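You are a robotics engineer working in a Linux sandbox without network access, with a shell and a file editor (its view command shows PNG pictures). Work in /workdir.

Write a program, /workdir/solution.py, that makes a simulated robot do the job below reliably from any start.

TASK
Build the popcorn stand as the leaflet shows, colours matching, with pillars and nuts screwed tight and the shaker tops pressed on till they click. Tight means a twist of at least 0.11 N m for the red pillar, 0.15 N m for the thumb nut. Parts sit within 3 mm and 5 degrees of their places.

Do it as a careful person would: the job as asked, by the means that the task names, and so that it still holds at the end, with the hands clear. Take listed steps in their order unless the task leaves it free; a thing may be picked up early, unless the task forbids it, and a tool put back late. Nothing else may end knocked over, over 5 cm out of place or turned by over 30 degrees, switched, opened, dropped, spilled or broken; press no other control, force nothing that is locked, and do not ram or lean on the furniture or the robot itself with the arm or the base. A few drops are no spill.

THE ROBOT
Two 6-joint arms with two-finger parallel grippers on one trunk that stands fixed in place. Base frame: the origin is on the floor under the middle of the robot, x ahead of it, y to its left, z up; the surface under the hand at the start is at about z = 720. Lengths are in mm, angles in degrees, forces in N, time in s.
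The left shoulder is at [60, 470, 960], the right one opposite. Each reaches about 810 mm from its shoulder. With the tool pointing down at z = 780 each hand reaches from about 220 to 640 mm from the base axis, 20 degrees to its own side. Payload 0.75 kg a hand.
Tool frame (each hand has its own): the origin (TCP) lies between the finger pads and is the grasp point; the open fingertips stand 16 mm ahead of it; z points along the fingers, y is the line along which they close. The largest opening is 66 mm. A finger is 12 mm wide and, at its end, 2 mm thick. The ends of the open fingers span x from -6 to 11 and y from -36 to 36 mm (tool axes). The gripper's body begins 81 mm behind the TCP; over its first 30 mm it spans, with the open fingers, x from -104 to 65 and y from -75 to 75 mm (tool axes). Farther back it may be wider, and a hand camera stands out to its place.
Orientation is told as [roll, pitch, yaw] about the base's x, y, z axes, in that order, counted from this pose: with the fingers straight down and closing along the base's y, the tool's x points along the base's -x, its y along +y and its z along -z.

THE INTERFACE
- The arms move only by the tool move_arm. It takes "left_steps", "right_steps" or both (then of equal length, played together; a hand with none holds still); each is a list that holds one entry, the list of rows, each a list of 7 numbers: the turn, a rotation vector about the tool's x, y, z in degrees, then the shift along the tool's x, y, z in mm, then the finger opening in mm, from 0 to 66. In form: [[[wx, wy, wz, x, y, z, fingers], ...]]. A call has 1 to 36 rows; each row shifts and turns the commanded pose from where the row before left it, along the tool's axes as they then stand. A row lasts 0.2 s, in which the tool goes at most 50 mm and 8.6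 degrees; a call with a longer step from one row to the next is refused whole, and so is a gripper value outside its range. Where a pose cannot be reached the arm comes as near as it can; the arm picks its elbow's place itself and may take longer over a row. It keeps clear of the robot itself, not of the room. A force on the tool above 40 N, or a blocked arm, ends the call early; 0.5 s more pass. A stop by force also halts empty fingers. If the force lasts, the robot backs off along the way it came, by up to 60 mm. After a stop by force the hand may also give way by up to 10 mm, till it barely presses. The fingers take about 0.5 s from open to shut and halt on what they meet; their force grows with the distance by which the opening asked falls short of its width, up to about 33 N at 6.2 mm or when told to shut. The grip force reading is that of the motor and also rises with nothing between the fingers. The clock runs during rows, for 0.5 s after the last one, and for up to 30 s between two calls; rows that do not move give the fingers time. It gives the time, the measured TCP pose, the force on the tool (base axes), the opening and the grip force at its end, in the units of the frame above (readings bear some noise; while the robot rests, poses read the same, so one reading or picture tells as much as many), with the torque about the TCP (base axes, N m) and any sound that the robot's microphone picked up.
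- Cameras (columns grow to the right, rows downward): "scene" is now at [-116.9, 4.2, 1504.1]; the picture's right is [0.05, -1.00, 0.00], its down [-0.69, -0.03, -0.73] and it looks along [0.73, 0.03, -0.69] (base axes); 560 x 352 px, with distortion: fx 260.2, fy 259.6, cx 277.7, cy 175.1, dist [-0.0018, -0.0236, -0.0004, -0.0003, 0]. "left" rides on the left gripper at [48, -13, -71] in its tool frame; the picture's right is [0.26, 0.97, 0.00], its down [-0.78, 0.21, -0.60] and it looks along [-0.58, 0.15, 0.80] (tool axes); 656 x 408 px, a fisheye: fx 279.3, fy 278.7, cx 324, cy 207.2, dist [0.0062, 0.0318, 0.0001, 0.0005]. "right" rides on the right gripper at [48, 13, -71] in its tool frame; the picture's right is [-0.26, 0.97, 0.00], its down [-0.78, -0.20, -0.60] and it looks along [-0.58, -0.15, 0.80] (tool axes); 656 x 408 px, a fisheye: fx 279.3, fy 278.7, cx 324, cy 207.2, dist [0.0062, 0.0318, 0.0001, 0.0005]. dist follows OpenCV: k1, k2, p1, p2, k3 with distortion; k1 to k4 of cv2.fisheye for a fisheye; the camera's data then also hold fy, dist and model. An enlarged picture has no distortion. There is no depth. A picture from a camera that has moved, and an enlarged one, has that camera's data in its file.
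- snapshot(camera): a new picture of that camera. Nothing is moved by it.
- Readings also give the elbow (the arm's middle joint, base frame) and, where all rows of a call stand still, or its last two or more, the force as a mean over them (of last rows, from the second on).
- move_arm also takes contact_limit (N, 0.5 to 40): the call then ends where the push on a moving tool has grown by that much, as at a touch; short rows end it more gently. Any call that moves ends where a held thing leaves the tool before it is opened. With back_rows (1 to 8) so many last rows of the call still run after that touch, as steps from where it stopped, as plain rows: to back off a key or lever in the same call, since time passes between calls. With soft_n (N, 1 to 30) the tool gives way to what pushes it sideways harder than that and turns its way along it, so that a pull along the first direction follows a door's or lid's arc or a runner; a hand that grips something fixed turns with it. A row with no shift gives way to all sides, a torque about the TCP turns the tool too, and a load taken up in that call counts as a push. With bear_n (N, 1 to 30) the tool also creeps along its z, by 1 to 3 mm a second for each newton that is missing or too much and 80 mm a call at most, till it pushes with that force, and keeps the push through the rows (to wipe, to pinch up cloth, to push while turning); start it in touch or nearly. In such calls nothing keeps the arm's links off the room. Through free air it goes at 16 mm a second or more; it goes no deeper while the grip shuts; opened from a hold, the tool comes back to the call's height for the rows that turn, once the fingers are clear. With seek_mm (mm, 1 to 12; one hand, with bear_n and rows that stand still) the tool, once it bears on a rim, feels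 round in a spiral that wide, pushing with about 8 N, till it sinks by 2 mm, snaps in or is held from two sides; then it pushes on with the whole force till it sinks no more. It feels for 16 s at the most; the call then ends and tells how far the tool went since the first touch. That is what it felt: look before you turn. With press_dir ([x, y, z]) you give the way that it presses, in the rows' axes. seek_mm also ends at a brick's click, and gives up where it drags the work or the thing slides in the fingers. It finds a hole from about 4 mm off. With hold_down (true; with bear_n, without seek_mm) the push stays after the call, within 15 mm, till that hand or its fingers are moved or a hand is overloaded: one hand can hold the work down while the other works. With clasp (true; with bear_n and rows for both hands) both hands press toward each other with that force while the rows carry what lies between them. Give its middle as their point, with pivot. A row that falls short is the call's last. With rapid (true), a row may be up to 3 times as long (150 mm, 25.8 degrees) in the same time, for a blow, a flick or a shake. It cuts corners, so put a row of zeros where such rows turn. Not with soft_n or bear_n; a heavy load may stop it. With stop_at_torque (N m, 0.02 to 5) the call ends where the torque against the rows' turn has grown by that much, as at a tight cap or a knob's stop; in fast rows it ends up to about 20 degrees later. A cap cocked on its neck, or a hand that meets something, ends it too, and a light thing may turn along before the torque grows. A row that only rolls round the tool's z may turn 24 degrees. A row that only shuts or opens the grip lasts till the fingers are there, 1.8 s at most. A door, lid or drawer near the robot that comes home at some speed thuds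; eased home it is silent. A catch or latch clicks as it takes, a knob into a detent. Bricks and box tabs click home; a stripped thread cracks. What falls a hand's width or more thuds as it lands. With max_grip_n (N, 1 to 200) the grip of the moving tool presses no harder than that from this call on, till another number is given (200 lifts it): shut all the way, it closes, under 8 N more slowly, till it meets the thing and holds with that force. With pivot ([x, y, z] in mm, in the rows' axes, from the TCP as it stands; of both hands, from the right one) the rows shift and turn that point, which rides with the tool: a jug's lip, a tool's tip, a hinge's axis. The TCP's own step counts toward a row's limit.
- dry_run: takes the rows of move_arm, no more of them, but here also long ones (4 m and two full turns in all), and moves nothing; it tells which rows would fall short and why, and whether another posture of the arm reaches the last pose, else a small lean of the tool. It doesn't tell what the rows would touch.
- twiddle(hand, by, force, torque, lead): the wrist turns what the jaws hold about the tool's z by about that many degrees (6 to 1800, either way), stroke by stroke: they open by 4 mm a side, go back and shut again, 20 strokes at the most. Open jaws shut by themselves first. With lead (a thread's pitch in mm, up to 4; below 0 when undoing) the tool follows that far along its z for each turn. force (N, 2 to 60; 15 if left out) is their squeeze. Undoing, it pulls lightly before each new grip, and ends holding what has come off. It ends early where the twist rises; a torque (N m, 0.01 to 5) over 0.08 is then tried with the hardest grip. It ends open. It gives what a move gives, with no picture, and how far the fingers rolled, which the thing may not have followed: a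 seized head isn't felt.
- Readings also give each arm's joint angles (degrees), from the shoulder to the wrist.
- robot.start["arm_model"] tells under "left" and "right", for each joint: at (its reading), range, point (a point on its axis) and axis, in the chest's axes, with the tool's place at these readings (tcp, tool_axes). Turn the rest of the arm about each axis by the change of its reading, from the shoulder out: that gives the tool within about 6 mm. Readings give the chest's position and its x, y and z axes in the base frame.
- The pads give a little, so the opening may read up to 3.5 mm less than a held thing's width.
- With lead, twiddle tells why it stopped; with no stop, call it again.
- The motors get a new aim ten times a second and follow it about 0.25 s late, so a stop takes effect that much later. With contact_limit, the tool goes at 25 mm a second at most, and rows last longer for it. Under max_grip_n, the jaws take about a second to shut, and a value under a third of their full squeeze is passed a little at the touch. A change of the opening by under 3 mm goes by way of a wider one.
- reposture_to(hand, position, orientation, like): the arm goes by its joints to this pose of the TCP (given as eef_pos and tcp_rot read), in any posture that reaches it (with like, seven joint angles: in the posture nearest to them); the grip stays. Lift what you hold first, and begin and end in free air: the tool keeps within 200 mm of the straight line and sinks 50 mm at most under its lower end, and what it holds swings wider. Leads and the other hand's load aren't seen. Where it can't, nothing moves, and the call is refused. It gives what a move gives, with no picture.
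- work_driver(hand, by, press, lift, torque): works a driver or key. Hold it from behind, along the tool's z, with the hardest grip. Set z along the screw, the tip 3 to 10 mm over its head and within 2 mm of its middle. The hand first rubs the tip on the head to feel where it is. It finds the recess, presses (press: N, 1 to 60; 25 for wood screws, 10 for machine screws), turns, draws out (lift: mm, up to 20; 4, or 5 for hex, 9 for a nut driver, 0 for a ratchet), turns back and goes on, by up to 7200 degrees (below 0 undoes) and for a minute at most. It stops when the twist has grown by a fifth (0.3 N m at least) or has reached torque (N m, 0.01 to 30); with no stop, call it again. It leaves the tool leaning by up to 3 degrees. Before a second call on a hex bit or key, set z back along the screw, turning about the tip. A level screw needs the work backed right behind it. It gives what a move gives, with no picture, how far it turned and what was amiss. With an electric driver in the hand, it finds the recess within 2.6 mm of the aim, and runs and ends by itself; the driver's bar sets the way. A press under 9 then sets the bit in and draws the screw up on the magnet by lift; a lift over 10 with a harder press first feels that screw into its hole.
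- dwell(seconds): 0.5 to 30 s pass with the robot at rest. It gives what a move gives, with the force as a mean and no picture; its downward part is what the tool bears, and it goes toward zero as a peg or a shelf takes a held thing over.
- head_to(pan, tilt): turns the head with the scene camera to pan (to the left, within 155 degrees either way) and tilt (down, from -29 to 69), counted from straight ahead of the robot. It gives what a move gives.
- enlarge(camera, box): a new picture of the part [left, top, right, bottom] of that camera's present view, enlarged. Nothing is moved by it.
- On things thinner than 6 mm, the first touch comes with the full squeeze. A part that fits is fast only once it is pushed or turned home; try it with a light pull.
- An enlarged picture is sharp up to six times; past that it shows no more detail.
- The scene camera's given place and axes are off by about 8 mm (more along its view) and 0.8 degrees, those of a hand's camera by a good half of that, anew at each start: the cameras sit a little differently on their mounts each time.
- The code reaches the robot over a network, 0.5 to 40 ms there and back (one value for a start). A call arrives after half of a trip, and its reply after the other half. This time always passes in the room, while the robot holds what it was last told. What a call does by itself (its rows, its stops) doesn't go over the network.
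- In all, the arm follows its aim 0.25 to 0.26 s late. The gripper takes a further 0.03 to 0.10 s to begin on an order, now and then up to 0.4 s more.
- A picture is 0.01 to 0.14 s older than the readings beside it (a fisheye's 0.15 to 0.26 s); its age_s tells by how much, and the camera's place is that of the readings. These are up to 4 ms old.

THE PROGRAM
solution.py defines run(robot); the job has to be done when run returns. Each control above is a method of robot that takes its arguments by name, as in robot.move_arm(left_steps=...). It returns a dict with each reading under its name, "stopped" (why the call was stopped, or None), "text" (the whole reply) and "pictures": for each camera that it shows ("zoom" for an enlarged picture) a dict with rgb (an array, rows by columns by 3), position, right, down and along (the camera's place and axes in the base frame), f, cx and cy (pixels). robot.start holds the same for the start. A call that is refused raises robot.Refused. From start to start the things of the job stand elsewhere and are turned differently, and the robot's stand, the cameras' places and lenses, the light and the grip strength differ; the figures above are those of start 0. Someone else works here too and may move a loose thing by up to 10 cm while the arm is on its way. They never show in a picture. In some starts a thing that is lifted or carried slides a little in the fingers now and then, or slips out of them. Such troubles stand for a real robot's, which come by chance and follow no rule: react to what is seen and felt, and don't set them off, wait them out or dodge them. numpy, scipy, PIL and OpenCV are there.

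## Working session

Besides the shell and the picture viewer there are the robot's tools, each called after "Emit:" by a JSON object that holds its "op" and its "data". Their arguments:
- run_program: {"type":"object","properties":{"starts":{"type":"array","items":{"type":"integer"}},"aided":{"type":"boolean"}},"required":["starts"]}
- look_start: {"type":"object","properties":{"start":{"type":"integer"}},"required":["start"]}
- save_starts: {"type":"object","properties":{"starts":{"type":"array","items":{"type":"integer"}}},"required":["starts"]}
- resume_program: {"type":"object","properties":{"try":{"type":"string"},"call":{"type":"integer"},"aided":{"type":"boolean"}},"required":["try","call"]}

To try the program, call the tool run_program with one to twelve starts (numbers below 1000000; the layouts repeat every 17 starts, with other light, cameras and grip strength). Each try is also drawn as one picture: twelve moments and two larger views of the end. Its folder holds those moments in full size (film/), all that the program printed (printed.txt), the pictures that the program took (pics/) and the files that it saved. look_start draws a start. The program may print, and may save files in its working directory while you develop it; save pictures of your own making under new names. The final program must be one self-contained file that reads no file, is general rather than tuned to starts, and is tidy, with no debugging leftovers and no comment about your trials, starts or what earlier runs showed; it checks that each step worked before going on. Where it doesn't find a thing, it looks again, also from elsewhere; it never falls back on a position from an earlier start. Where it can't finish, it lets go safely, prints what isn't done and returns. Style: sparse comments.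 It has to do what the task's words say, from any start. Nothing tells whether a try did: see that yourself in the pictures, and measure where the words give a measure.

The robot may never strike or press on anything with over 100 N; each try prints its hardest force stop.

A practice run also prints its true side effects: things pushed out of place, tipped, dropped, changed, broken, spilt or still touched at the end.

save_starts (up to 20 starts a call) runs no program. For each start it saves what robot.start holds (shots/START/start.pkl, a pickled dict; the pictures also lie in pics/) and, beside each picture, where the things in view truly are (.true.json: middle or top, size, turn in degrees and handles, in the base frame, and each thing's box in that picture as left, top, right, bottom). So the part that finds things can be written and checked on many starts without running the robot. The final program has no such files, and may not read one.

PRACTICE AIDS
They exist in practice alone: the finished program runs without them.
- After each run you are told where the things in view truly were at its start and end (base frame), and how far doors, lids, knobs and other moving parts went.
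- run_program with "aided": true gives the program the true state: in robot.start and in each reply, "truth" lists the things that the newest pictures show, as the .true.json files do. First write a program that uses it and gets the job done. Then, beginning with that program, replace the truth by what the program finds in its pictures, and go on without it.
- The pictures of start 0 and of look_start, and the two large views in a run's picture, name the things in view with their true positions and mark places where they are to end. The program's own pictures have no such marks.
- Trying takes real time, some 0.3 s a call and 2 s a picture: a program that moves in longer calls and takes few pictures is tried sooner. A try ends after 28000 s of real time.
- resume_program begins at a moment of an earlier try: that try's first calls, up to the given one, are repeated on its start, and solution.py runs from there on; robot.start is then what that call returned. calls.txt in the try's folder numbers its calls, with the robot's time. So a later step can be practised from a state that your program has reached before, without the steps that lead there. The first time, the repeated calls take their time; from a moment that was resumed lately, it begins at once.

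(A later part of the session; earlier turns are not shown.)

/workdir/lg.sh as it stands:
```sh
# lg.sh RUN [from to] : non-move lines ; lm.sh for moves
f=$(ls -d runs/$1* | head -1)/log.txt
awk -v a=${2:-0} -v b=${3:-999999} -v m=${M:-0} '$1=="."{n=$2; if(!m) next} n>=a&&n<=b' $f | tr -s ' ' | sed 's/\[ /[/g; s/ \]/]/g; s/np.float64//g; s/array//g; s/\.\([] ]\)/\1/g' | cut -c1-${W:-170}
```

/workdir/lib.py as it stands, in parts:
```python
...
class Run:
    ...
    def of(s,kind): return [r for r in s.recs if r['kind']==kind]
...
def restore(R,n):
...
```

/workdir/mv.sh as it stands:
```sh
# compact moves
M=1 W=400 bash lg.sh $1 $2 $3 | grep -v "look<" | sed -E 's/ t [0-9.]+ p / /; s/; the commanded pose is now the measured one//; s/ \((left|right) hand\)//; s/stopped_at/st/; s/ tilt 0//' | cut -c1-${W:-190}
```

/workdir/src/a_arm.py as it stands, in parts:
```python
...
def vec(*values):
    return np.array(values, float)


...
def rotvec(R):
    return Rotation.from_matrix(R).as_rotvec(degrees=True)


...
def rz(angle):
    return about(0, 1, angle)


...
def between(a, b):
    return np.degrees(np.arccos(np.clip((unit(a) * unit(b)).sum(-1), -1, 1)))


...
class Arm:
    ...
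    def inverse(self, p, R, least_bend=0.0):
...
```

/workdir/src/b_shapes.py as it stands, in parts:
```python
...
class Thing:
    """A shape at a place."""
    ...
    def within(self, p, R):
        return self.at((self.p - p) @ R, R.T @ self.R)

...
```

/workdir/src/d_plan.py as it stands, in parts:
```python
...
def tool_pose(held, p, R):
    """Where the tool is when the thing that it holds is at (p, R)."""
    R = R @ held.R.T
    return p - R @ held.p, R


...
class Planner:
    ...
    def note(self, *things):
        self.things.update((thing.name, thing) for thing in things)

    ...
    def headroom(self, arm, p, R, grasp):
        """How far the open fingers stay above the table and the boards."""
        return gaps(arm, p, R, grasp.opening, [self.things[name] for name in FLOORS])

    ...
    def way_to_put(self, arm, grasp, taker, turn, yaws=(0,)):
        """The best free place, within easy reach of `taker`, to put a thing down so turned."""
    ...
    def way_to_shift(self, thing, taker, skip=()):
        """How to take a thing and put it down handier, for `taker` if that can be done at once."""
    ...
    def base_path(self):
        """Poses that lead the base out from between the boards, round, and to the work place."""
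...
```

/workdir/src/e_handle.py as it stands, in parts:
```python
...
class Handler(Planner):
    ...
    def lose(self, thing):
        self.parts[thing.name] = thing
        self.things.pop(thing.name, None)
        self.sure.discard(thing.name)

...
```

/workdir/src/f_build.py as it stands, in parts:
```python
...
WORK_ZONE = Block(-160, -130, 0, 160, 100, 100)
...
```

```bash
cd /workdir; for r in 039_start7 039_start62 039_start52; do echo == $r; grep -B2 -A1 "stroke test" runs/$r/log.txt | tr -s ' ' | sed -E 's/ t [0-9.]+ p / /; s/; the commanded.*//; s/\[ /[/g; s/z \[[^]]*\]//; s/F \[[^]]*\]//' | grep -v "^--" | cut -c1-140 | grep -v "stroke test"; done
```

```text
== 039_start7
 . 316 l fingers<regrip 2 [339.6 89. 774.5]  q6 -135  T [-0.12 -0.03 0.03] w 23.6 20.5 
 . 317 l roll<stroke 6 [340. 88.9 774.3]  q6 -121  T [-0.13 -0.21 -0.15] w 23.6 21.2 stopped in row 5 (left hand): the torque grew by the am
 . 318 l roll<screw 1 [340.1 89.1 774.3]  q6 -119  T [0.06 -0.01 0.2 ] w 23.6 20.9 
 . 454 r fingers<regrip 2 [338.9 -155.8 775. ]  q6 -134  T [-0.01 -0.17 0.03] w 23.6 20.6 
 . 455 r roll<stroke 6 [338.1 -156.5 775.4]  q6 -112  T [-0.14 0.15 0.12] w 23.6 21.1 
 . 456 r let_go<regrip 1 [338. -156.6 775.4]  q6 -112  T [0.16 0.01 0.12] w 23.6 21.1 
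 . 477 r fingers<regrip 2 [337.3 -157.1 774. ]  q6 -135  T [0.04 0.05 -0.05] w 23.6 20.8 
 . 478 r roll<stroke 6 [337. -157.2 774. ]  q6 -128  T [0.16 -0.12 -0.04] w 23.9 21.5 stopped in row 3 (right hand): the torque grew by the 
 . 479 r roll<screw 1 [337.1 -157.1 773.9]  q6 -125  T [0.01 -0.06 0.17] w 23.6 21.4 
 . 650 l fingers<regrip 2 [335.1 84.5 810.5]  q6 -135  T [0. 0.09 0.02] w 23.6 20.8 
 . 651 l roll<stroke 6 [334.8 83.9 810.3]  q6 -111  T [0.17 0.09 -0.07] w 23.2 21.2 
 . 652 l let_go<regrip 1 [334.6 83.9 810.3]  q6 -111  T [-0.08 0.05 -0.02] w 23.2 21.2 
 . 688 l fingers<regrip 2 [334.3 85.6 809.6]  q6 -135  T [0.14 0.15 0.07] w 23.6 21.0 
 . 689 l roll<stroke 6 [335.3 86.3 810.4]  q6 -112  T [-0.02 0.02 0.05] w 23.9 21.4 
 . 690 l let_go<regrip 1 [335.3 86.1 810.4]  q6 -112  T [0.2 0.14 0. ] w 23.9 20.7 
 . 725 l fingers<regrip 2 [334.6 85.1 810.4]  q6 -136  T [0.07 0.11 0.05] w 22.8 20.9 
 . 726 l roll<stroke 6 [332.3 83. 810.6]  q6 -113  T [-0.33 -0.09 0.32] w 23.2 21.5 
 . 727 l let_go<regrip 1 [332.3 83.1 810.6]  q6 -113  T [0.05 0.17 0.3 ] w 23.2 21.1 
 . 760 l fingers<regrip 2 [334.1 87.3 809.7]  q6 -136  T [0. 0.07 0.06] w 22.4 21.1 
 . 761 l roll<stroke 6 [333.9 87.4 809.9]  q6 -126  T [-0.14 -0.22 -0.05] w 22.4 20.3 stopped in row 4 (left hand): the torque grew by the a
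 . 762 l roll<screw 1 [334.6 87.8 809.8]  q6 -124  T [0.18 0.11 0.34] w 22.8 20.8 
 . 895 r fingers<regrip 2 [327.3 -159.3 810.7]  q6 -136  T [0.19 -0.08 -0.07] w 22.4 20.5 
 . 896 r roll<stroke 6 [327.2 -159.4 810.6]  q6 -113  T [-0.04 0.13 0.15] w 22.4 21.4 
 . 897 r let_go<regrip 1 [327.1 -159.2 810.7]  q6 -113  T [-0.04 -0.1 0.16] w 22.4 21.0 
 . 1073 r fingers<regrip 2 [329.6 -152.6 810.9]  q6 -130  T [-0.15 0.2 -0.06] w 23.9 20.8 
 . 1074 r roll<stroke 6 [328.7 -152.9 811.2]  q6 -113  T [0.17 -0.1 -0.05] w 22.4 21.4 stopped in row 6 (right hand): the torque grew by the
 . 1075 r roll<screw 1 [328. -152.8 811.1]  q6 -110  T [0.03 0.02 0.27] w 22.4 20.8 
== 039_start62
 . 312 l fingers<regrip 2 [339.9 96.9 773.6]  q6 -135  T [0.25 0.26 0.02] w 23.7 27.1 
 . 313 l roll<stroke 6 [340.3 96.9 773.6]  q6 -125  T [-0.1 -0.16 -0.09] w 23.7 27.3 stopped in row 4 (left hand): the torque grew by the am
 . 314 l roll<screw 1 [340.3 96.9 773.5]  q6 -122  T [0.27 0.08 0.19] w 23.7 27.5 
 . 441 r fingers<regrip 2 [331.9 -143.5 774.2]  q6 -135  T [-0.1 0.17 -0.06] w 23.7 26.2 
 . 442 r roll<stroke 6 [331.4 -143.3 774.2]  q6 -125  T [-0.12 -0.06 -0.15] w 23.7 27.2 stopped in row 4 (right hand): the torque grew by th
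 . 443 r roll<screw 1 [331.2 -143.3 774.3]  q6 -122  T [0.06 0.15 0.15] w 23.7 26.9 
 . 610 l fingers<regrip 2 [338.1 97.1 809.5]  q6 -135  T [-0.08 -0.05 0.09] w 23.1 27.3 
 . 611 l roll<stroke 6 [338. 97.1 809.5]  q6 -113  T [0.23 0.11 0.34] w 23.1 27.2 
 . 612 l let_go<regrip 1 [338. 97.1 809.6]  q6 -112  T [-0.17 -0.25 0.25] w 23.1 27.1 
 . 647 l fingers<regrip 2 [339.2 97.3 810.1]  q6 -133  T [0.17 0.25 0.01] w 23.4 26.3 
 . 648 l roll<stroke 6 [339.5 97. 810.2]  q6 -119  T [-0.26 -0.15 -0.3 ] w 22.5 26.5 stopped in row 5 (left hand): the torque grew by the am
 . 649 l roll<screw 1 [339.6 97.1 810.2]  q6 -118  T [0.22 0. 0.35] w 22.5 27.2 
 . 902 r fingers<regrip 2 [327.1 -144.7 809.6]  q6 -135  T [-0.01 -0.02 -0.07] w 24.0 27.4 
 . 903 r roll<stroke 6 [327.1 -144.8 809.6]  q6 -112  T [-0.17 0.19 0.13] w 24.0 26.1 
 . 904 r let_go<regrip 1 [327.1 -144.7 809.6]  q6 -112  T [-0.08 0.2 0.11] w 24.0 27.2 
 . 968 r fingers<regrip 2 [325.9 -144.9 810.2]  q6 -133  T [-0.2 0.23 -0.02] w 23.7 26.7 
 . 969 r roll<stroke 6 [324.8 -144.5 810.2]  q6 -117  T [0.02 -0.1 -0.22] w 22.5 26.6 stopped in row 6 (right hand): the torque grew by the 
 . 970 r roll<screw 1 [324.6 -144.5 810.1]  q6 -116  T [-0.06 0.21 0.42] w 22.5 26.8 
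== 039_start52
 . 250 l fingers<regrip 2 [336. 89.3 773.4]  q6 -135  T [0.18 0.18 0.03] w 23.5 33.2 
 . 251 l roll<stroke 6 [335.9 89.3 773.2]  q6 -118  T [-0.12 -0.12 -0.21] w 23.5 32.9 stopped in row 6 (left hand): the torque grew by the a
 . 252 l roll<screw 1 [336.1 89.3 773.1]  q6 -117  T [0.03 0.14 0.39] w 23.5 32.5 
 . 371 r fingers<regrip 2 [332.8 -151.6 774.4]  q6 -135  T [-0.02 -0.23 -0.01] w 23.5 33.1 
 . 372 r roll<stroke 6 [333.5 -151.4 774.2]  q6 -127  T [-0.01 -0.17 -0.09] w 23.5 33.3 stopped in row 3 (right hand): the torque grew by th
 . 373 r roll<screw 1 [333.2 -151.4 774.3]  q6 -125  T [0.21 -0.07 0.22] w 23.5 32.8 
 . 553 l fingers<regrip 2 [331.5 88.3 810.2]  q6 -135  T [-0.12 -0.19 -0.09] w 23.0 33.0 
 . 554 l roll<stroke 6 [332. 89.1 810. ]  q6 -120  T [-0.07 -0.14 -0.14] w 22.4 32.7 stopped in row 5 (left hand): the torque grew by the am
 . 555 l roll<screw 1 [332. 89.1 810. ]  q6 -118  T [0.03 -0.04 0.3 ] w 22.4 33.3 
 . 744 r fingers<regrip 2 [325. -152.3 810.1]  q6 -120  T [-0.17 -0.18 0.06] w 22.4 32.7 
 . 745 r roll<stroke 6 [324.6 -152.1 810.1]  q6 -116  T [-0.05 -0.17 -0.25] w 22.2 33.2 stopped in row 3 (right hand): the torque grew by th
 . 746 r roll<screw 1 [324.5 -152.1 810.1]  q6 -115  T [0.12 -0.19 0.33] w 22.2 32.8 
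```

```bash
cd /workdir; python sm.py 039_start62 | cut -c1-1500; grep -n "shift" runs/039_start62/log.txt | cut -c1-200; grep "spot.*right nut" runs/039_start62/log.txt | cut -c1-150; grep -n "shift" runs/039_start7/log.txt | cut -c1-200;  bash lg.sh 039_start52 700 712
```

```text
== runs/039_start62
get_bearings 0@0 | place_base 90@130 shift(blue top) shift(red shaker) drag drag | left pillar 219@291 ?223:right pillar 0.49 e2 T23.7 | right pillar 318@421 ?321:right pillar 0.48 e2 shift(right pillar) T23.7 | rack 447@600 | left nut 496@651 F23.1 **613 row 1 steps farther than a row can; nothing moved | left nut 616@816 T22.5 | right nut 653@859 shift(right nut) shift(right nut) shift(right nut) shift(right nut) F24.0 **905 row 1 steps farther than a row can; nothing moved | right nut 908@1182 **935 row 1 steps farther than a row can; nothing moved | right nut 938@1212 T22.5 | sign 974@1247 seat 0.97 (5 -1 0) a6.5 seat 0.97 (-1 1 0) a3.9 seat 0.93 (4 1 1) a6.6 seat 0.93 (5 0 0) a6.5 seat 0.93 (2 -3 1) a5.7 seat 0.94 (-2 -7 4) a3.6 seat 0.91 (3 1 -0) a6.4 **1086 the sign is not home and fast | sign 1086@1353 seat 0.72 (3 1 -1) a4.4 seat 0.94 (5 0 0) a6.3 seat 0.97 (-1 1 0) a4.8 | blue tub 1152@1423 | yellow tub 1203@1478 shift(yellow tub)! shift(red tub) shift(yellow tub) seat 0.32 (-0 0 1) a2.8 seat 0.46 (0 1 1) a2.4 | red tub 1333@1624 | blue shaker 1379@1673 seat 0.52 (0 1 2) a1.1 | yellow shaker 1421@1713 | red shaker 1460@1757 | blue top 1502@1802 seat 0.88 (-0 0 -0) a3.2 | yellow top 1543@1844 | red top 1581@1886 | review 1629@1938 doubtful {'blue shaker'} | blue shaker 1638@1954 | retire 1642@1958 | END 1644 1965.6 2651
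85:  shift blue top ('right', np.float64(0.8), array([ 490., -380.,  737.]), 0)
125:  shift red shaker ('right', np.float64(0.0), array([ 295., -290.,  753.]), 0)
376:  shift right pillar ('left', np.float64(4.9), array([ 271., -134.,  771.]), 0)
752:  shift right nut ('left', np.float64(2.8), array([460., -80., 730.]), 0)
786:  shift right nut ('left', np.float64(1.4), array([460., -80., 730.]), 0)
820:  shift right nut ('left', np.float64(1.3), array([460., -80., 730.]), 0)
856:  shift right nut ('left', np.float64(1.5), array([460., -80., 730.]), 0)
1435:  shift yellow tub None
1442:  shift red tub ('right', np.float64(0.0), array([ 460., -290.,  772.]), 0)
1481:  shift yellow tub ('right', np.float64(10.8), array([ 610., -350.,  772.]), 0)
  spot 90 right nut 0.95 [477.3 416.5 739.2] tilt 5 ERR [3.3 0.5 0.2] tilt 0
   fit 163 spot right nut 0.95 d [ 0.1  0.  -0.2] r [ 0.1 -0.1 -0. ] ERR [ 3.4  0.5 -0.3] tilt 0
  spot 163 right nut 0.95 [362.4 221.5 729.7] tilt 0 ERR [ 3.4  0.5 -0.3] tilt 0
   fit 195 spot right nut 0.96 d [ 0.1  0.1 -0.2] r [ 0.1 -0.1 -0. ] ERR [ 3.5  0.5 -0.5] tilt 0
  spot 195 right nut 0.96 [362.5 221.5 729.5] tilt 0 ERR [ 3.5  0.5 -0.5] tilt 0
   fit 326 spot right nut 0.82 d [ 0.2 -1.7 -1. ] r [ 0.1 -0.   0. ] ERR [ 3.7 -1.2 -1.5] tilt 0
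  spot 326 right nut 0.82 [362.7 219.8 728.5] tilt 0 ERR [ 3.7 -1.2 -1.5] tilt 0
   fit 630 spot right nut 0.93 d [-0.5  4.6 -0.4] r [ 0.1 -0.2 -0. ] ERR [ 3.3  3.4 -1.9] tilt 0
  spot 630 right nut 0.93 [362.3 224.4 728.1] tilt 1 ERR [ 3.3  3.4 -1.9] tilt 0
   fit 657 spot right nut 0.97 d [-1.1 -2.7 -0. ] r [0.1 0.1 0. ] ERR [ 2.2  0.6 -1.9] tilt 0
  spot 657 right nut 0.97 [361.2 221.6 728.1] tilt 1 ERR [ 2.2  0.6 -1.9] tilt 0
   fit 689 spot right nut 0.96 d [ 2.  -1.7 -0.1] r [ 0.1 -0.  -0. ] ERR [2.7 1.3 0.8] tilt 0
  spot 689 right nut 0.96 [462.7 473.3 730.8] tilt 0 ERR [2.7 1.3 0.8] tilt 0
   fit 721 spot right nut 0.93 d [ 1.9 -1.8 -0. ] r [0.1 0.1 0. ] ERR [2.3 1.6 1.2] tilt 0
  spot 721 right nut 0.93 [463.3 472.6 731.2] tilt 0 ERR [2.3 1.6 1.2] tilt 0
   fit 755 spot right nut 0.95 d [ 2.1 -1.7 -0.1] r [0.2 0.  0. ] ERR [2.4 1.2 1.1] tilt 0
  spot 755 right nut 0.95 [461.4 473.2 731.1] tilt 0 ERR [2.4 1.2 1.1] tilt 0
   fit 783 spot right nut 0.97 d [ 0.  -0.7 -1. ] r [0. 0. 0.] ERR [2.6 0.1 3.5] tilt 0
  spot 783 right nut 0.97 [460.6 -80.9 733.5] tilt 0 ERR [2.6 0.1 3.5] tilt 0
90:  shift yellow top ('right', np.float64(0.8), array([ 445., -365.,  737.]), 0)
127:  shift right nut ('right', np.float64(1.1), array([ 280., -275.,  730.]), 0)
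379:  shift right pillar ('left', np.float64(1.1), array([ 270., -143.,  771.]), 0)
1311:  shift blue tub ('right', np.float64(2.3), array([ 280., -275.,  762.]), 0)
1547:  shift blue shaker ('right', np.float64(3.2), array([ 580., -380.,  748.]), 90)
1582:  shift blue shaker ('right', np.float64(2.5), array([ 490., -260.,  762.]), 0)
 fit 701 regrip right nut 0.58 d [-1.2 1.2 -1] r [-0.1 0.1 0] ERR [0.2 -0 -0.5] tilt 0
 fit 710 regrip right nut 0.34 d [-8.8 -2.8 0.6] r [-0 0 -0] ERR [-9.9 0.8 1.1] tilt 0
SETBACK 710 the right nut is not between the fingers
```

```bash
cd /workdir; grep "shift right nut" runs/03[4-9]*/log.txt | sed 's/np.float64//; s/array//; s/runs.//; s/.log.txt//' | tr -s ' ' | cut -c1-200; cat lib.py | head -70
```

```text
034_start10: shift right nut ('right', (0.9), ([ 295., -275., 730.]), 0)
034_start13: shift right nut ('right', (0.0), ([ 580., -395., 739.]), 0)
035_start10: shift right nut ('right', (0.6), ([ 565., -275., 739.]), 0)
035_start10: shift right nut None
035_start10: shift right nut None
035_start13: shift right nut ('right', (0.0), ([ 595., -395., 739.]), 0)
035_start14: shift right nut ('right', (0.0), ([ 385., -395., 730.]), 0)
035_start15: shift right nut ('right', (0.6), ([ 385., -425., 730.]), 0)
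035_start2: shift right nut ('left', (1.5), ([460., -80., 730.]), 0)
035_start7: shift right nut ('right', (1.2), ([ 280., -275., 730.]), 0)
036_start51: shift right nut ('right', (0.0), ([ 280., -275., 730.]), 0)
036_start54: shift right nut None
036_start54: shift right nut ('left', (2.5), ([460., -80., 730.]), 0)
036_start55: shift right nut ('left', (2.6), ([460., -80., 730.]), 0)
036_start56: shift right nut None
036_start56: shift right nut None
036_start56: shift right nut None
036_start56: shift right nut None
036_start56: shift right nut None
036_start56: shift right nut None
036_start57: shift right nut None
036_start57: shift right nut ('left', (2.2), ([460., -80., 730.]), 0)
036_start59: shift right nut ('right', (0.0), ([ 280., -275., 730.]), 0)
036_start60: shift right nut ('right', (3.5), ([ 595., -395., 739.]), 0)
036_start63: shift right nut ('left', (0.5), ([ 257., -123., 750.]), 0)
036_start7: shift right nut ('right', (1.2), ([ 280., -275., 730.]), 0)
037_start59: shift right nut ('right', (0.0), ([ 400., -260., 730.]), 0)
037_start7: shift right nut ('right', (1.2), ([ 280., -275., 730.]), 0)
038_start7: shift right nut ('right', (1.2), ([ 280., -275., 730.]), 0)
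039_start52: shift right nut ('left', (2.3), ([460., -80., 730.]), 0)
039_start62: shift right nut ('left', (2.8), ([460., -80., 730.]), 0)
039_start62: shift right nut ('left', (1.4), ([460., -80., 730.]), 0)
039_start62: shift right nut ('left', (1.3), ([460., -80., 730.]), 0)
039_start62: shift right nut ('left', (1.5), ([460., -80., 730.]), 0)
039_start7: shift right nut ('right', (1.1), ([ 280., -275., 730.]), 0)
import os,pickle,types,json,glob,sys,time
for f in sorted(glob.glob('/workdir/src/[a-z]_*.py')): exec(compile(open(f).read(),f,'exec'))
from maps import things as true_things
np.set_printoptions(precision=2, suppress=True, linewidth=220)
def log(*a): print(*a)
def log_move(*a): pass
def pic(f):
    c=json.load(open(f[:-4]+'.json')); c['rgb']=cv2.imread(f)[...,::-1].copy(); return c
def sview(c): return View(c,vec(*c['position']),camera_axes(c))
def zooms(s): return [sview(pic(f)) for f in sorted(glob.glob(glob.glob('/workdir/runs/02[45]_start%d'%s)[0]+'/pics/*zoom.png'))] if s>33 else [sview(c) for c in pickle.load(open('/workdir/runs/005_start%d/survey.pkl'%s,'rb'))[1:7]]
def draw(im,view,thing,col=(0,255,0),others=(),k=1):
    for u in view.project(thing.outline(view.eye,others)[0]): cv2.circle(im,tuple(np.int32(((u+.5)*k-.5).round())),1 if k>1 else 0,col,-1)
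def show(ims,cols,k=1,out='/workdir/v/a.png'):
    h=max(i.shape[0] for i in ims); w=max(i.shape[1] for i in ims); M=np.zeros((-(-len(ims)//cols)*h,cols*w,3),np.uint8)
    for n,i in enumerate(ims): M[n//cols*h:n//cols*h+i.shape[0],n%cols*w:n%cols*w+i.shape[1]]=i
    cv2.imwrite(out,cv2.resize(M[...,::-1],None,fx=k,fy=k,interpolation=cv2.INTER_AREA))
_d=open('/workdir/src/dbg.py').read(); exec(_d[_d.index('SH = '):_d.index('def rec(')])
from build import records
class Run:
    def __init__(s,name):
        s.dir=glob.glob('/workdir/runs/%s*'%name)[0]; s.recs=[unpack(r) for r in records(name)]; s.by={r['n']:r for r in s.recs if r['kind'] in('view','top')}; s.c={}; s.casts={}
        fs=sorted([f for f in glob.glob(s.dir+'/pics/*t.png') if '/000_' not in f],key=lambda f:int(f.split('/')[-1].split('_')[0])); vs=s.of('view')
        if len(fs)!=len(vs): print('pics',len(fs),'views',len(vs))
        s.files={r['n']:f for r,f in zip(vs,fs[-len(vs):] if len(fs)>len(vs) else fs)}
    def of(s,kind): return [r for r in s.recs if r['kind']==kind]
    def cast(s,side):
        if side not in s.casts: s.casts[side]=np.median([s.view(v).cast for v in s.of('cal')[-1]['shots'] if s.by[v['V']]['side']==side],0)
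        return s.casts[side]
    def view(s,n):
        n=n['V'] if isinstance(n,dict) else n
        if n not in s.c:
            r=s.by[n]
            if r['kind']=='top':
                rgb=cv2.imread(s.dir+'/top%d.png'%n)[...,::-1].copy(); c=next((c for c in s.of('cal') if c['top']['V']==n),r); v=View(dict(rgb=rgb,f=r['f'],cx=r['c'][0],cy=r['c'][1]),c['eye'],c['Rc'],rgb.sum(2)==0)
            else:
                A=types.SimpleNamespace(camera=lambda *a:(r['eye'],r['Rc']),raw=r['raw'],errors=r['errors'],width=r['width'],R=r['R'],p=r['p'],sign=1 if r['side']=='left' else -1,cast=s.cast(r['side']) if n>s.of('cal')[-1]['n'] else None)
                v=hand_view(A,pic(s.files[n]))
            v.rec=r; s.c[n]=v
            if len(s.c)>40: s.c.pop(next(iter(s.c)))
        return s.c[n]
def crop(view,thing,others=(),size=300,pad=1.25,also=(),mask=False):
    u=view.project(thing.cloud); c=(u.min(0)+u.max(0))/2; k=size/(np.ptp(u,axis=0).max()*pad)
    rgb=np.uint8(view.rgb*(.6+.4*view.mask[...,None])+(1-view.mask[...,None])*[50,0,50]) if mask else view.rgb
    im=cv2.warpAffine(rgb,np.c_[np.eye(2)*k,size/2-k*c],(size,size),flags=cv2.INTER_CUBIC)
    for t,col in [(a,(255,0,255)) for a in also]+[(thing,(0,255,0))]:
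        for u in view.project(t.outline(view.eye,others)[0]): cv2.circle(im,tuple(np.int32(((u-c)*k+size/2).round())),1,col,-1)
    return im
def restore(R,n):
    "a Builder in the state of the step before call n"
    S=[s for s in R.of('state') if s['n']<=n][-1]
    class Rob:
        start=pickle.load(open('/workdir/runs/025_start46/d.pkl','rb'))['start']
        class Refused(Exception): pass
    B=Builder(Rob()); vars(B).update(S['B']); B.things=dict(B.things)
    for A,a in zip(B.arms,S['arms']): vars(A).update(a)
    return B
```

```bash
cd /workdir; export OMP_NUM_THREADS=1 OPENBLAS_NUM_THREADS=1; cat > t7.py <<'E'
from lib import *
R=Run('039_start62'); B=restore(R,660)
B.due='right nut'
path=B.base_path(); B.keep_out=[Thing('zone', WORK_ZONE, path[-1].p, path[-1].R)]
for s,f in zip([s for s in R.of('spot') if s['n'] in (657,689,721,755) and s['thing'].name=='right nut'],[f for f in R.of('fit') if 660<f['n']<790 and f['who']=='check_hold'][::2]):
    B.left.held=None; B.note(s['found'])
    take,put=B.way_to_shift(s['found'],B.right)
    g=take.grasp; A=take.arm
    p,Rr=tool_pose(g.held,put.thing.p,put.thing.R)
    print('plan lean',between(g.held.R[:,2],-Z).round(),'cost',take.cost,put.cost,'q',A.inverse(p,Rr)-A.errors[:6],put.thing.middle, 'room',B.headroom(A,p[None],Rr[None],g))
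    v=R.by[f['views'][0]['V']]; held=f['found'].within(v['p'],v['R'])
    print(f['n'],'held',held.p-g.held.p,rotvec(held.R@g.held.R.T))
    A.held=held; B.lose(s['found'])
    w=B.way_to_put(A,g._replace(held=held),B.right,np.eye(3),(0,))
    print(w and w.thing.middle)
    p,Rr=tool_pose(held,put.thing.p,put.thing.R); print('q',A.inverse(p,Rr)-A.errors[:6],A.inverse(p+15*Z,Rr)-A.errors[:6],A.inverse(p-45*Rr[:,2],Rr)-A.errors[:6])
E
python t7.py
```

```text
plan lean 35.0 cost 2.696650356075958 9.67652055880544 q [-49.68  67.67  45.01 -25.31  40.07  49.11] [460. -80. 730.] room [4.05]
673 held [ 0.04  0.18 -1.28] [ 0.01 -2.21 -0.01]
None
q [-50.1   69.48  40.56 -21.36  43.79  45.05] [-50.1   67.58  41.45 -20.94  44.72  44.47] [-48.83  58.88  54.64 -23.7   41.14  48.83]
plan lean 30.0 cost 1.4282487330972349 9.263215152749035 q [-52.1   69.07  40.55 -11.4   42.84  27.42] [460. -80. 730.] room [2.07]
707 held [ 0.26 -0.19  0.8 ] [ 0.02 -0.55 -0.01]
None
q [-52.14  69.45  39.4  -10.8   44.07  26.83] [-52.14  67.6   40.2  -10.56  45.09  26.49] [-51.41  58.58  53.72 -12.19  40.88  29.05]
plan lean 30.0 cost 1.4290871749040446 9.263215152749035 q [-52.1   69.07  40.55 -11.4   42.84  27.42] [460. -80. 730.] room [2.07]
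739 held [ 0.18 -0.26  0.56] [-0.05 -0.84  0.03]
None
q [-52.14  69.83  38.57 -10.61  44.79  26.58] [-52.14  67.97  39.39 -10.37  45.8   26.26] [-51.42  58.87  53.05 -11.97  41.52  28.78]
plan lean 30.0 cost 1.4376728683581357 9.263215152749035 q [-52.1   69.07  40.55 -11.4   42.84  27.42] [460. -80. 730.] room [2.07]
768 held [ 0.62 -0.12  1.05] [-0.04  0.12  0.02]
[460. -80. 730.]
q [-52.06  68.84  40.82 -11.57  42.72  27.56] [-52.05  66.99  41.6  -11.3   43.76  27.19] [-51.31  58.1   54.92 -13.07  39.66  29.9 ]
```

```bash
cd /workdir; export OMP_NUM_THREADS=1 OPENBLAS_NUM_THREADS=1; cat > t7.py <<'E'
from lib import *
R=Run('039_start62')
for r in R.of('view'):
    if 1000<r['n']<1160 or r['n']>1620:
        s=[t for t in r['truth'] if 'sign' in t['name'] and 'holder' not in t['name']]; b=[t for t in r['truth'] if 'rack' in t['name']]
        if s and b: print(r['n'], (vec(*s[0]['centre'])-b[0]['centre'])@rz(b[0]['yaw']), s[0]['yaw']-b[0]['yaw'], s[0]['tilt'], b[0]['tilt'], 'w',r['width'])
print(s)
E
python t7.py; bash mv.sh 039_start62 1018 1052 | grep -v " sight " | sed -E 's/ERR.*//; s/T \[[^]]*\]//'
```

```text
1017 [ 0.62 34.13 32.  ] 0.0 1 0 w 58.8
1026 [ 0.41 37.12 32.  ] 0.0 6 0 w 66.0
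1029 [ 0.41 37.12 33.  ] 0.0 6 0 w 58.8
1036 [-0.24 32.06 32.  ] 0.0 4 0 w 66.0
1039 [-0.59 37.05 32.  ] 0.0 6 0 w 0.0
1048 [-0.59 37.05 32.  ] 0.0 6 0 w 66.0
1051 [-0.59 37.05 32.  ] 0.0 6 0 w 0.0
1060 [-0.59 37.05 32.  ] 0.0 6 0 w 65.7
1063 [-0.59 37.05 32.  ] 0.0 6 0 w 0.0
1072 [-0.59 37.05 32.  ] 0.0 6 0 w 65.7
1075 [-0.59 37.05 32.  ] 0.0 6 0 w 0.0
1079 [-0.59 37.05 32.  ] 0.0 6 0 w 65.7
1086 [-0.59 37.05 32.  ] 0.0 6 0 w 66.0
1092 [-0.59 37.05 32.  ] 0.0 6 0 w 36.3
1097 [-0.59 37.05 32.  ] 0.0 6 0 w 66.0
1101 [-0.59 37.05 32.  ] 0.0 6 0 w 66.0
1104 [-0.59 37.05 32.  ] 0.0 6 0 w 66.0
1114 [-0.59 37.05 32.  ] 0.0 5 0 w 58.8
1123 [-0.59 37.05 32.  ] 0.0 5 0 w 66.0
1126 [ 0.48 36.12 33.  ] 1.0 4 0 w 58.8
1135 [-1.16 30.99 32.  ] 0.0 6 0 w 66.0
1138 [-0.17 31.06 33.  ] 0.0 5 0 w 58.8
1147 [ 0.62 34.13 32.  ] 0.0 0 0 w 66.0
1152 [ 0.62 34.13 32.  ] 0.0 0 0 w 66.0
1156 [ 0.62 34.13 32.  ] 0.0 0 0 w 36.3
1159 [ 0.62 34.13 32.  ] 0.0 0 0 w 66.0
1629 [ 0.62 34.13 32.  ] 0.0 0 0 w 48.6
1632 [ 0.62 34.13 32.  ] 0.0 0 0 w 65.7
1635 [ 0.62 34.13 32.  ] 0.0 0 0 w 65.7
1638 [ 0.62 34.13 32.  ] 0.0 0 0 w 65.7
1642 [ 0.62 34.13 32.  ] 0.0 0 0 w 65.7
[{'name': 'popcorn sign', 'centre': [371.0, -31.0, 820.0], 'size': [130.0, 4.0, 92.0], 'yaw': -94.0, 'tilt': 0, 'foot_top_z': [774.0, 866.0]}]
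  1018 l settle<straighten 1 [363.9 -29.1 821.2] z [44.7 -2.1] q6 -108 F [2.9 -11.2 -4.2]  w 58.8 27.6 
  1019 l settle<straighten 1 [364 -28.5 821.6] z [44.4 -2.1] q6 -107 F [4.4 -12.7 -6.5]  w 58.8 27.5 
  1020 l settle<straighten 1 [364.1 -28.5 821.9] z [44.5 -2.1] q6 -108 F [3.1 -6.3 -3.3]  w 58.8 27.1 
  1021 l settle<straighten 1 [363.9 -28.5 822] z [44.5 -2.1] q6 -108 F [3.2 -7.3 -5.2]  w 58.8 26.7 
  1022 l settle<straighten 1 [363.9 -28.3 821.9] z [44.5 -2.1] q6 -108 F [4.1 -8 -5.6]  w 58.8 27.1 
  1023 l settle<straighten 1 [363.9 -28.3 822.1] z [44.5 -2.1] q6 -108 F [2 -3.4 -5.3]  w 58.8 27.2 
  1024 l fingers<straighten 2 [361.8 -29.3 822.8] z [44.5 -2.2] q6 -108 F [1.5 -4 -3.5]  w 66.0 0.1 
 fit 1026 on_seat sign 0.97 d [5.1 -0.6 0.2] r [0.2 6.5 -0.1] 
 fit 1026 on_seat sign 0.96 d [5.1 -0.6 -6.8] r [0.2 6.6 -0.2] 
 on seat sign 0.97 [5.07 -0.63 0.19] 6.5
  1027 l fingers<straighten 2 [361.7 -29.2 823.3] z [44.5 -2.1] q6 -108 F [2 -4.4 0]  w 58.8 26.8 
 fit 1029 check_hold sign 0.57 d [1.7 0 -3.8] r [0.1 4.5 -0] 
 fit 1029 check_hold sign 0.95 d [6.3 -0.3 -1.7] r [0.1 6.1 -0] 
  1030 l settle<straighten 1 [358.1 -28.3 825.8] z [47.7 -2.2] q6 -114 F [2.2 -2.3 2.5]  w 58.8 26.8 
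  1031 l settle<straighten 1 [356.8 -28.1 823.8] z [48.3 -2] q6 -115 F [0.3 6.6 4]  w 58.8 27.2 
  1032 l settle<straighten 1 [356.5 -28.2 822.3] z [48.3 -1.9] q6 -115 F [-0.6 6.9 3.5]  w 58.8 27.1 
  1033 l settle<straighten 1 [356.4 -28.2 822] z [48.3 -1.9] q6 -115 F [-0.6 6.7 4.3]  w 58.8 26.8 
  1034 l fingers<straighten 2 [354.2 -29.8 821.5] z [48.2 -2.3] q6 -115 F [0 0.6 1.3]  w 66.0 0.0 
 fit 1036 on_seat sign 0.97 d [-0.8 0.9 0.5] r [-0.1 -3.9 0.1] 
 fit 1036 on_seat sign 0.97 d [-0.8 0.9 -6.5] r [-0.2 -3.9 0.2] 
 on seat sign 0.97 [-0.8 0.92 0.46] 3.9
  1037 l fingers<straighten 2 [354.1 -29.1 820.2] z [48.2 -2.1] q6 -116 F [-0.3 5.8 3]  w 0.0 20.1 
 fit 1039 check_hold sign 0.21 d [0.1 -0.1 0] r [-0 -0.1 -0] 
 fit 1039 check_hold sign 0.90 d [7.8 0.8 0.7] r [0.5 4.1 0.2] 
  1040 l settle<straighten 1 [347.4 -32.6 823.1] z [49.6 -3.4] q6 -119 F [1 -1.4 2.1]  w 0.0 20.2 
  1041 l settle<straighten 1 [349.2 -31.1 820.8] z [50.1 -3.1] q6 -120 F [0.8 -0.6 3]  w 0.0 20.4 
  1042 l settle<straighten 1 [349.2 -27.3 818.8] z [50.3 -2.6] q6 -121 F [2.2 -10.9 -6.2]  w 0.0 19.6 
  1043 l settle<straighten 1 [348.9 -27.4 818.5] z [50.2 -2.7] q6 -121 F [0.3 -4.3 -5.4]  w 0.0 20.4 
  1044 l settle<straighten 1 [348.7 -28 819.4] z [50.3 -2.9] q6 -121 F [0.9 -4 -4.5]  w 0.0 20.2 
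  1045 l settle<straighten 1 [348.6 -29.2 820.1] z [50.3 -3.2] q6 -121 F [1.7 -8.4 -5.7]  w 0.0 20.3 
  1046 l fingers<straighten 2 [348 -30.1 820.9] z [50.1 -3.4] q6 -121 F [0.5 -4.7 -5.1]  w 66.0 0.1 
 fit 1048 on_seat sign 0.93 d [3.8 0.8 0.5] r [0.3 6.6 -0.2] 
 fit 1048 on_seat sign 0.93 d [3.8 0.8 -6.5] r [0.4 6.7 -0.5] 
 on seat sign 0.93 [3.81 0.81 0.52] 6.6
  1049 l fingers<straighten 2 [348.2 -30.4 822.3] z [50.2 -3.5] q6 -121 F [1.5 -1.7 -4.1]  w 0.0 20.6 
 fit 1051 check_hold sign 0.19 d [-0.4 0.1 -2] r [0.1 1.9 0] 
 fit 1051 check_hold sign 0.86 d [5.5 1.9 -3.8] r [0.7 4.9 0.2] 
  1052 l settle<straighten 1 [340.8 -34.5 824.8] z [51.8 -4.1] q6 -125 F [-0.2 0.2 3.2]  w 0.0 20.7 
```

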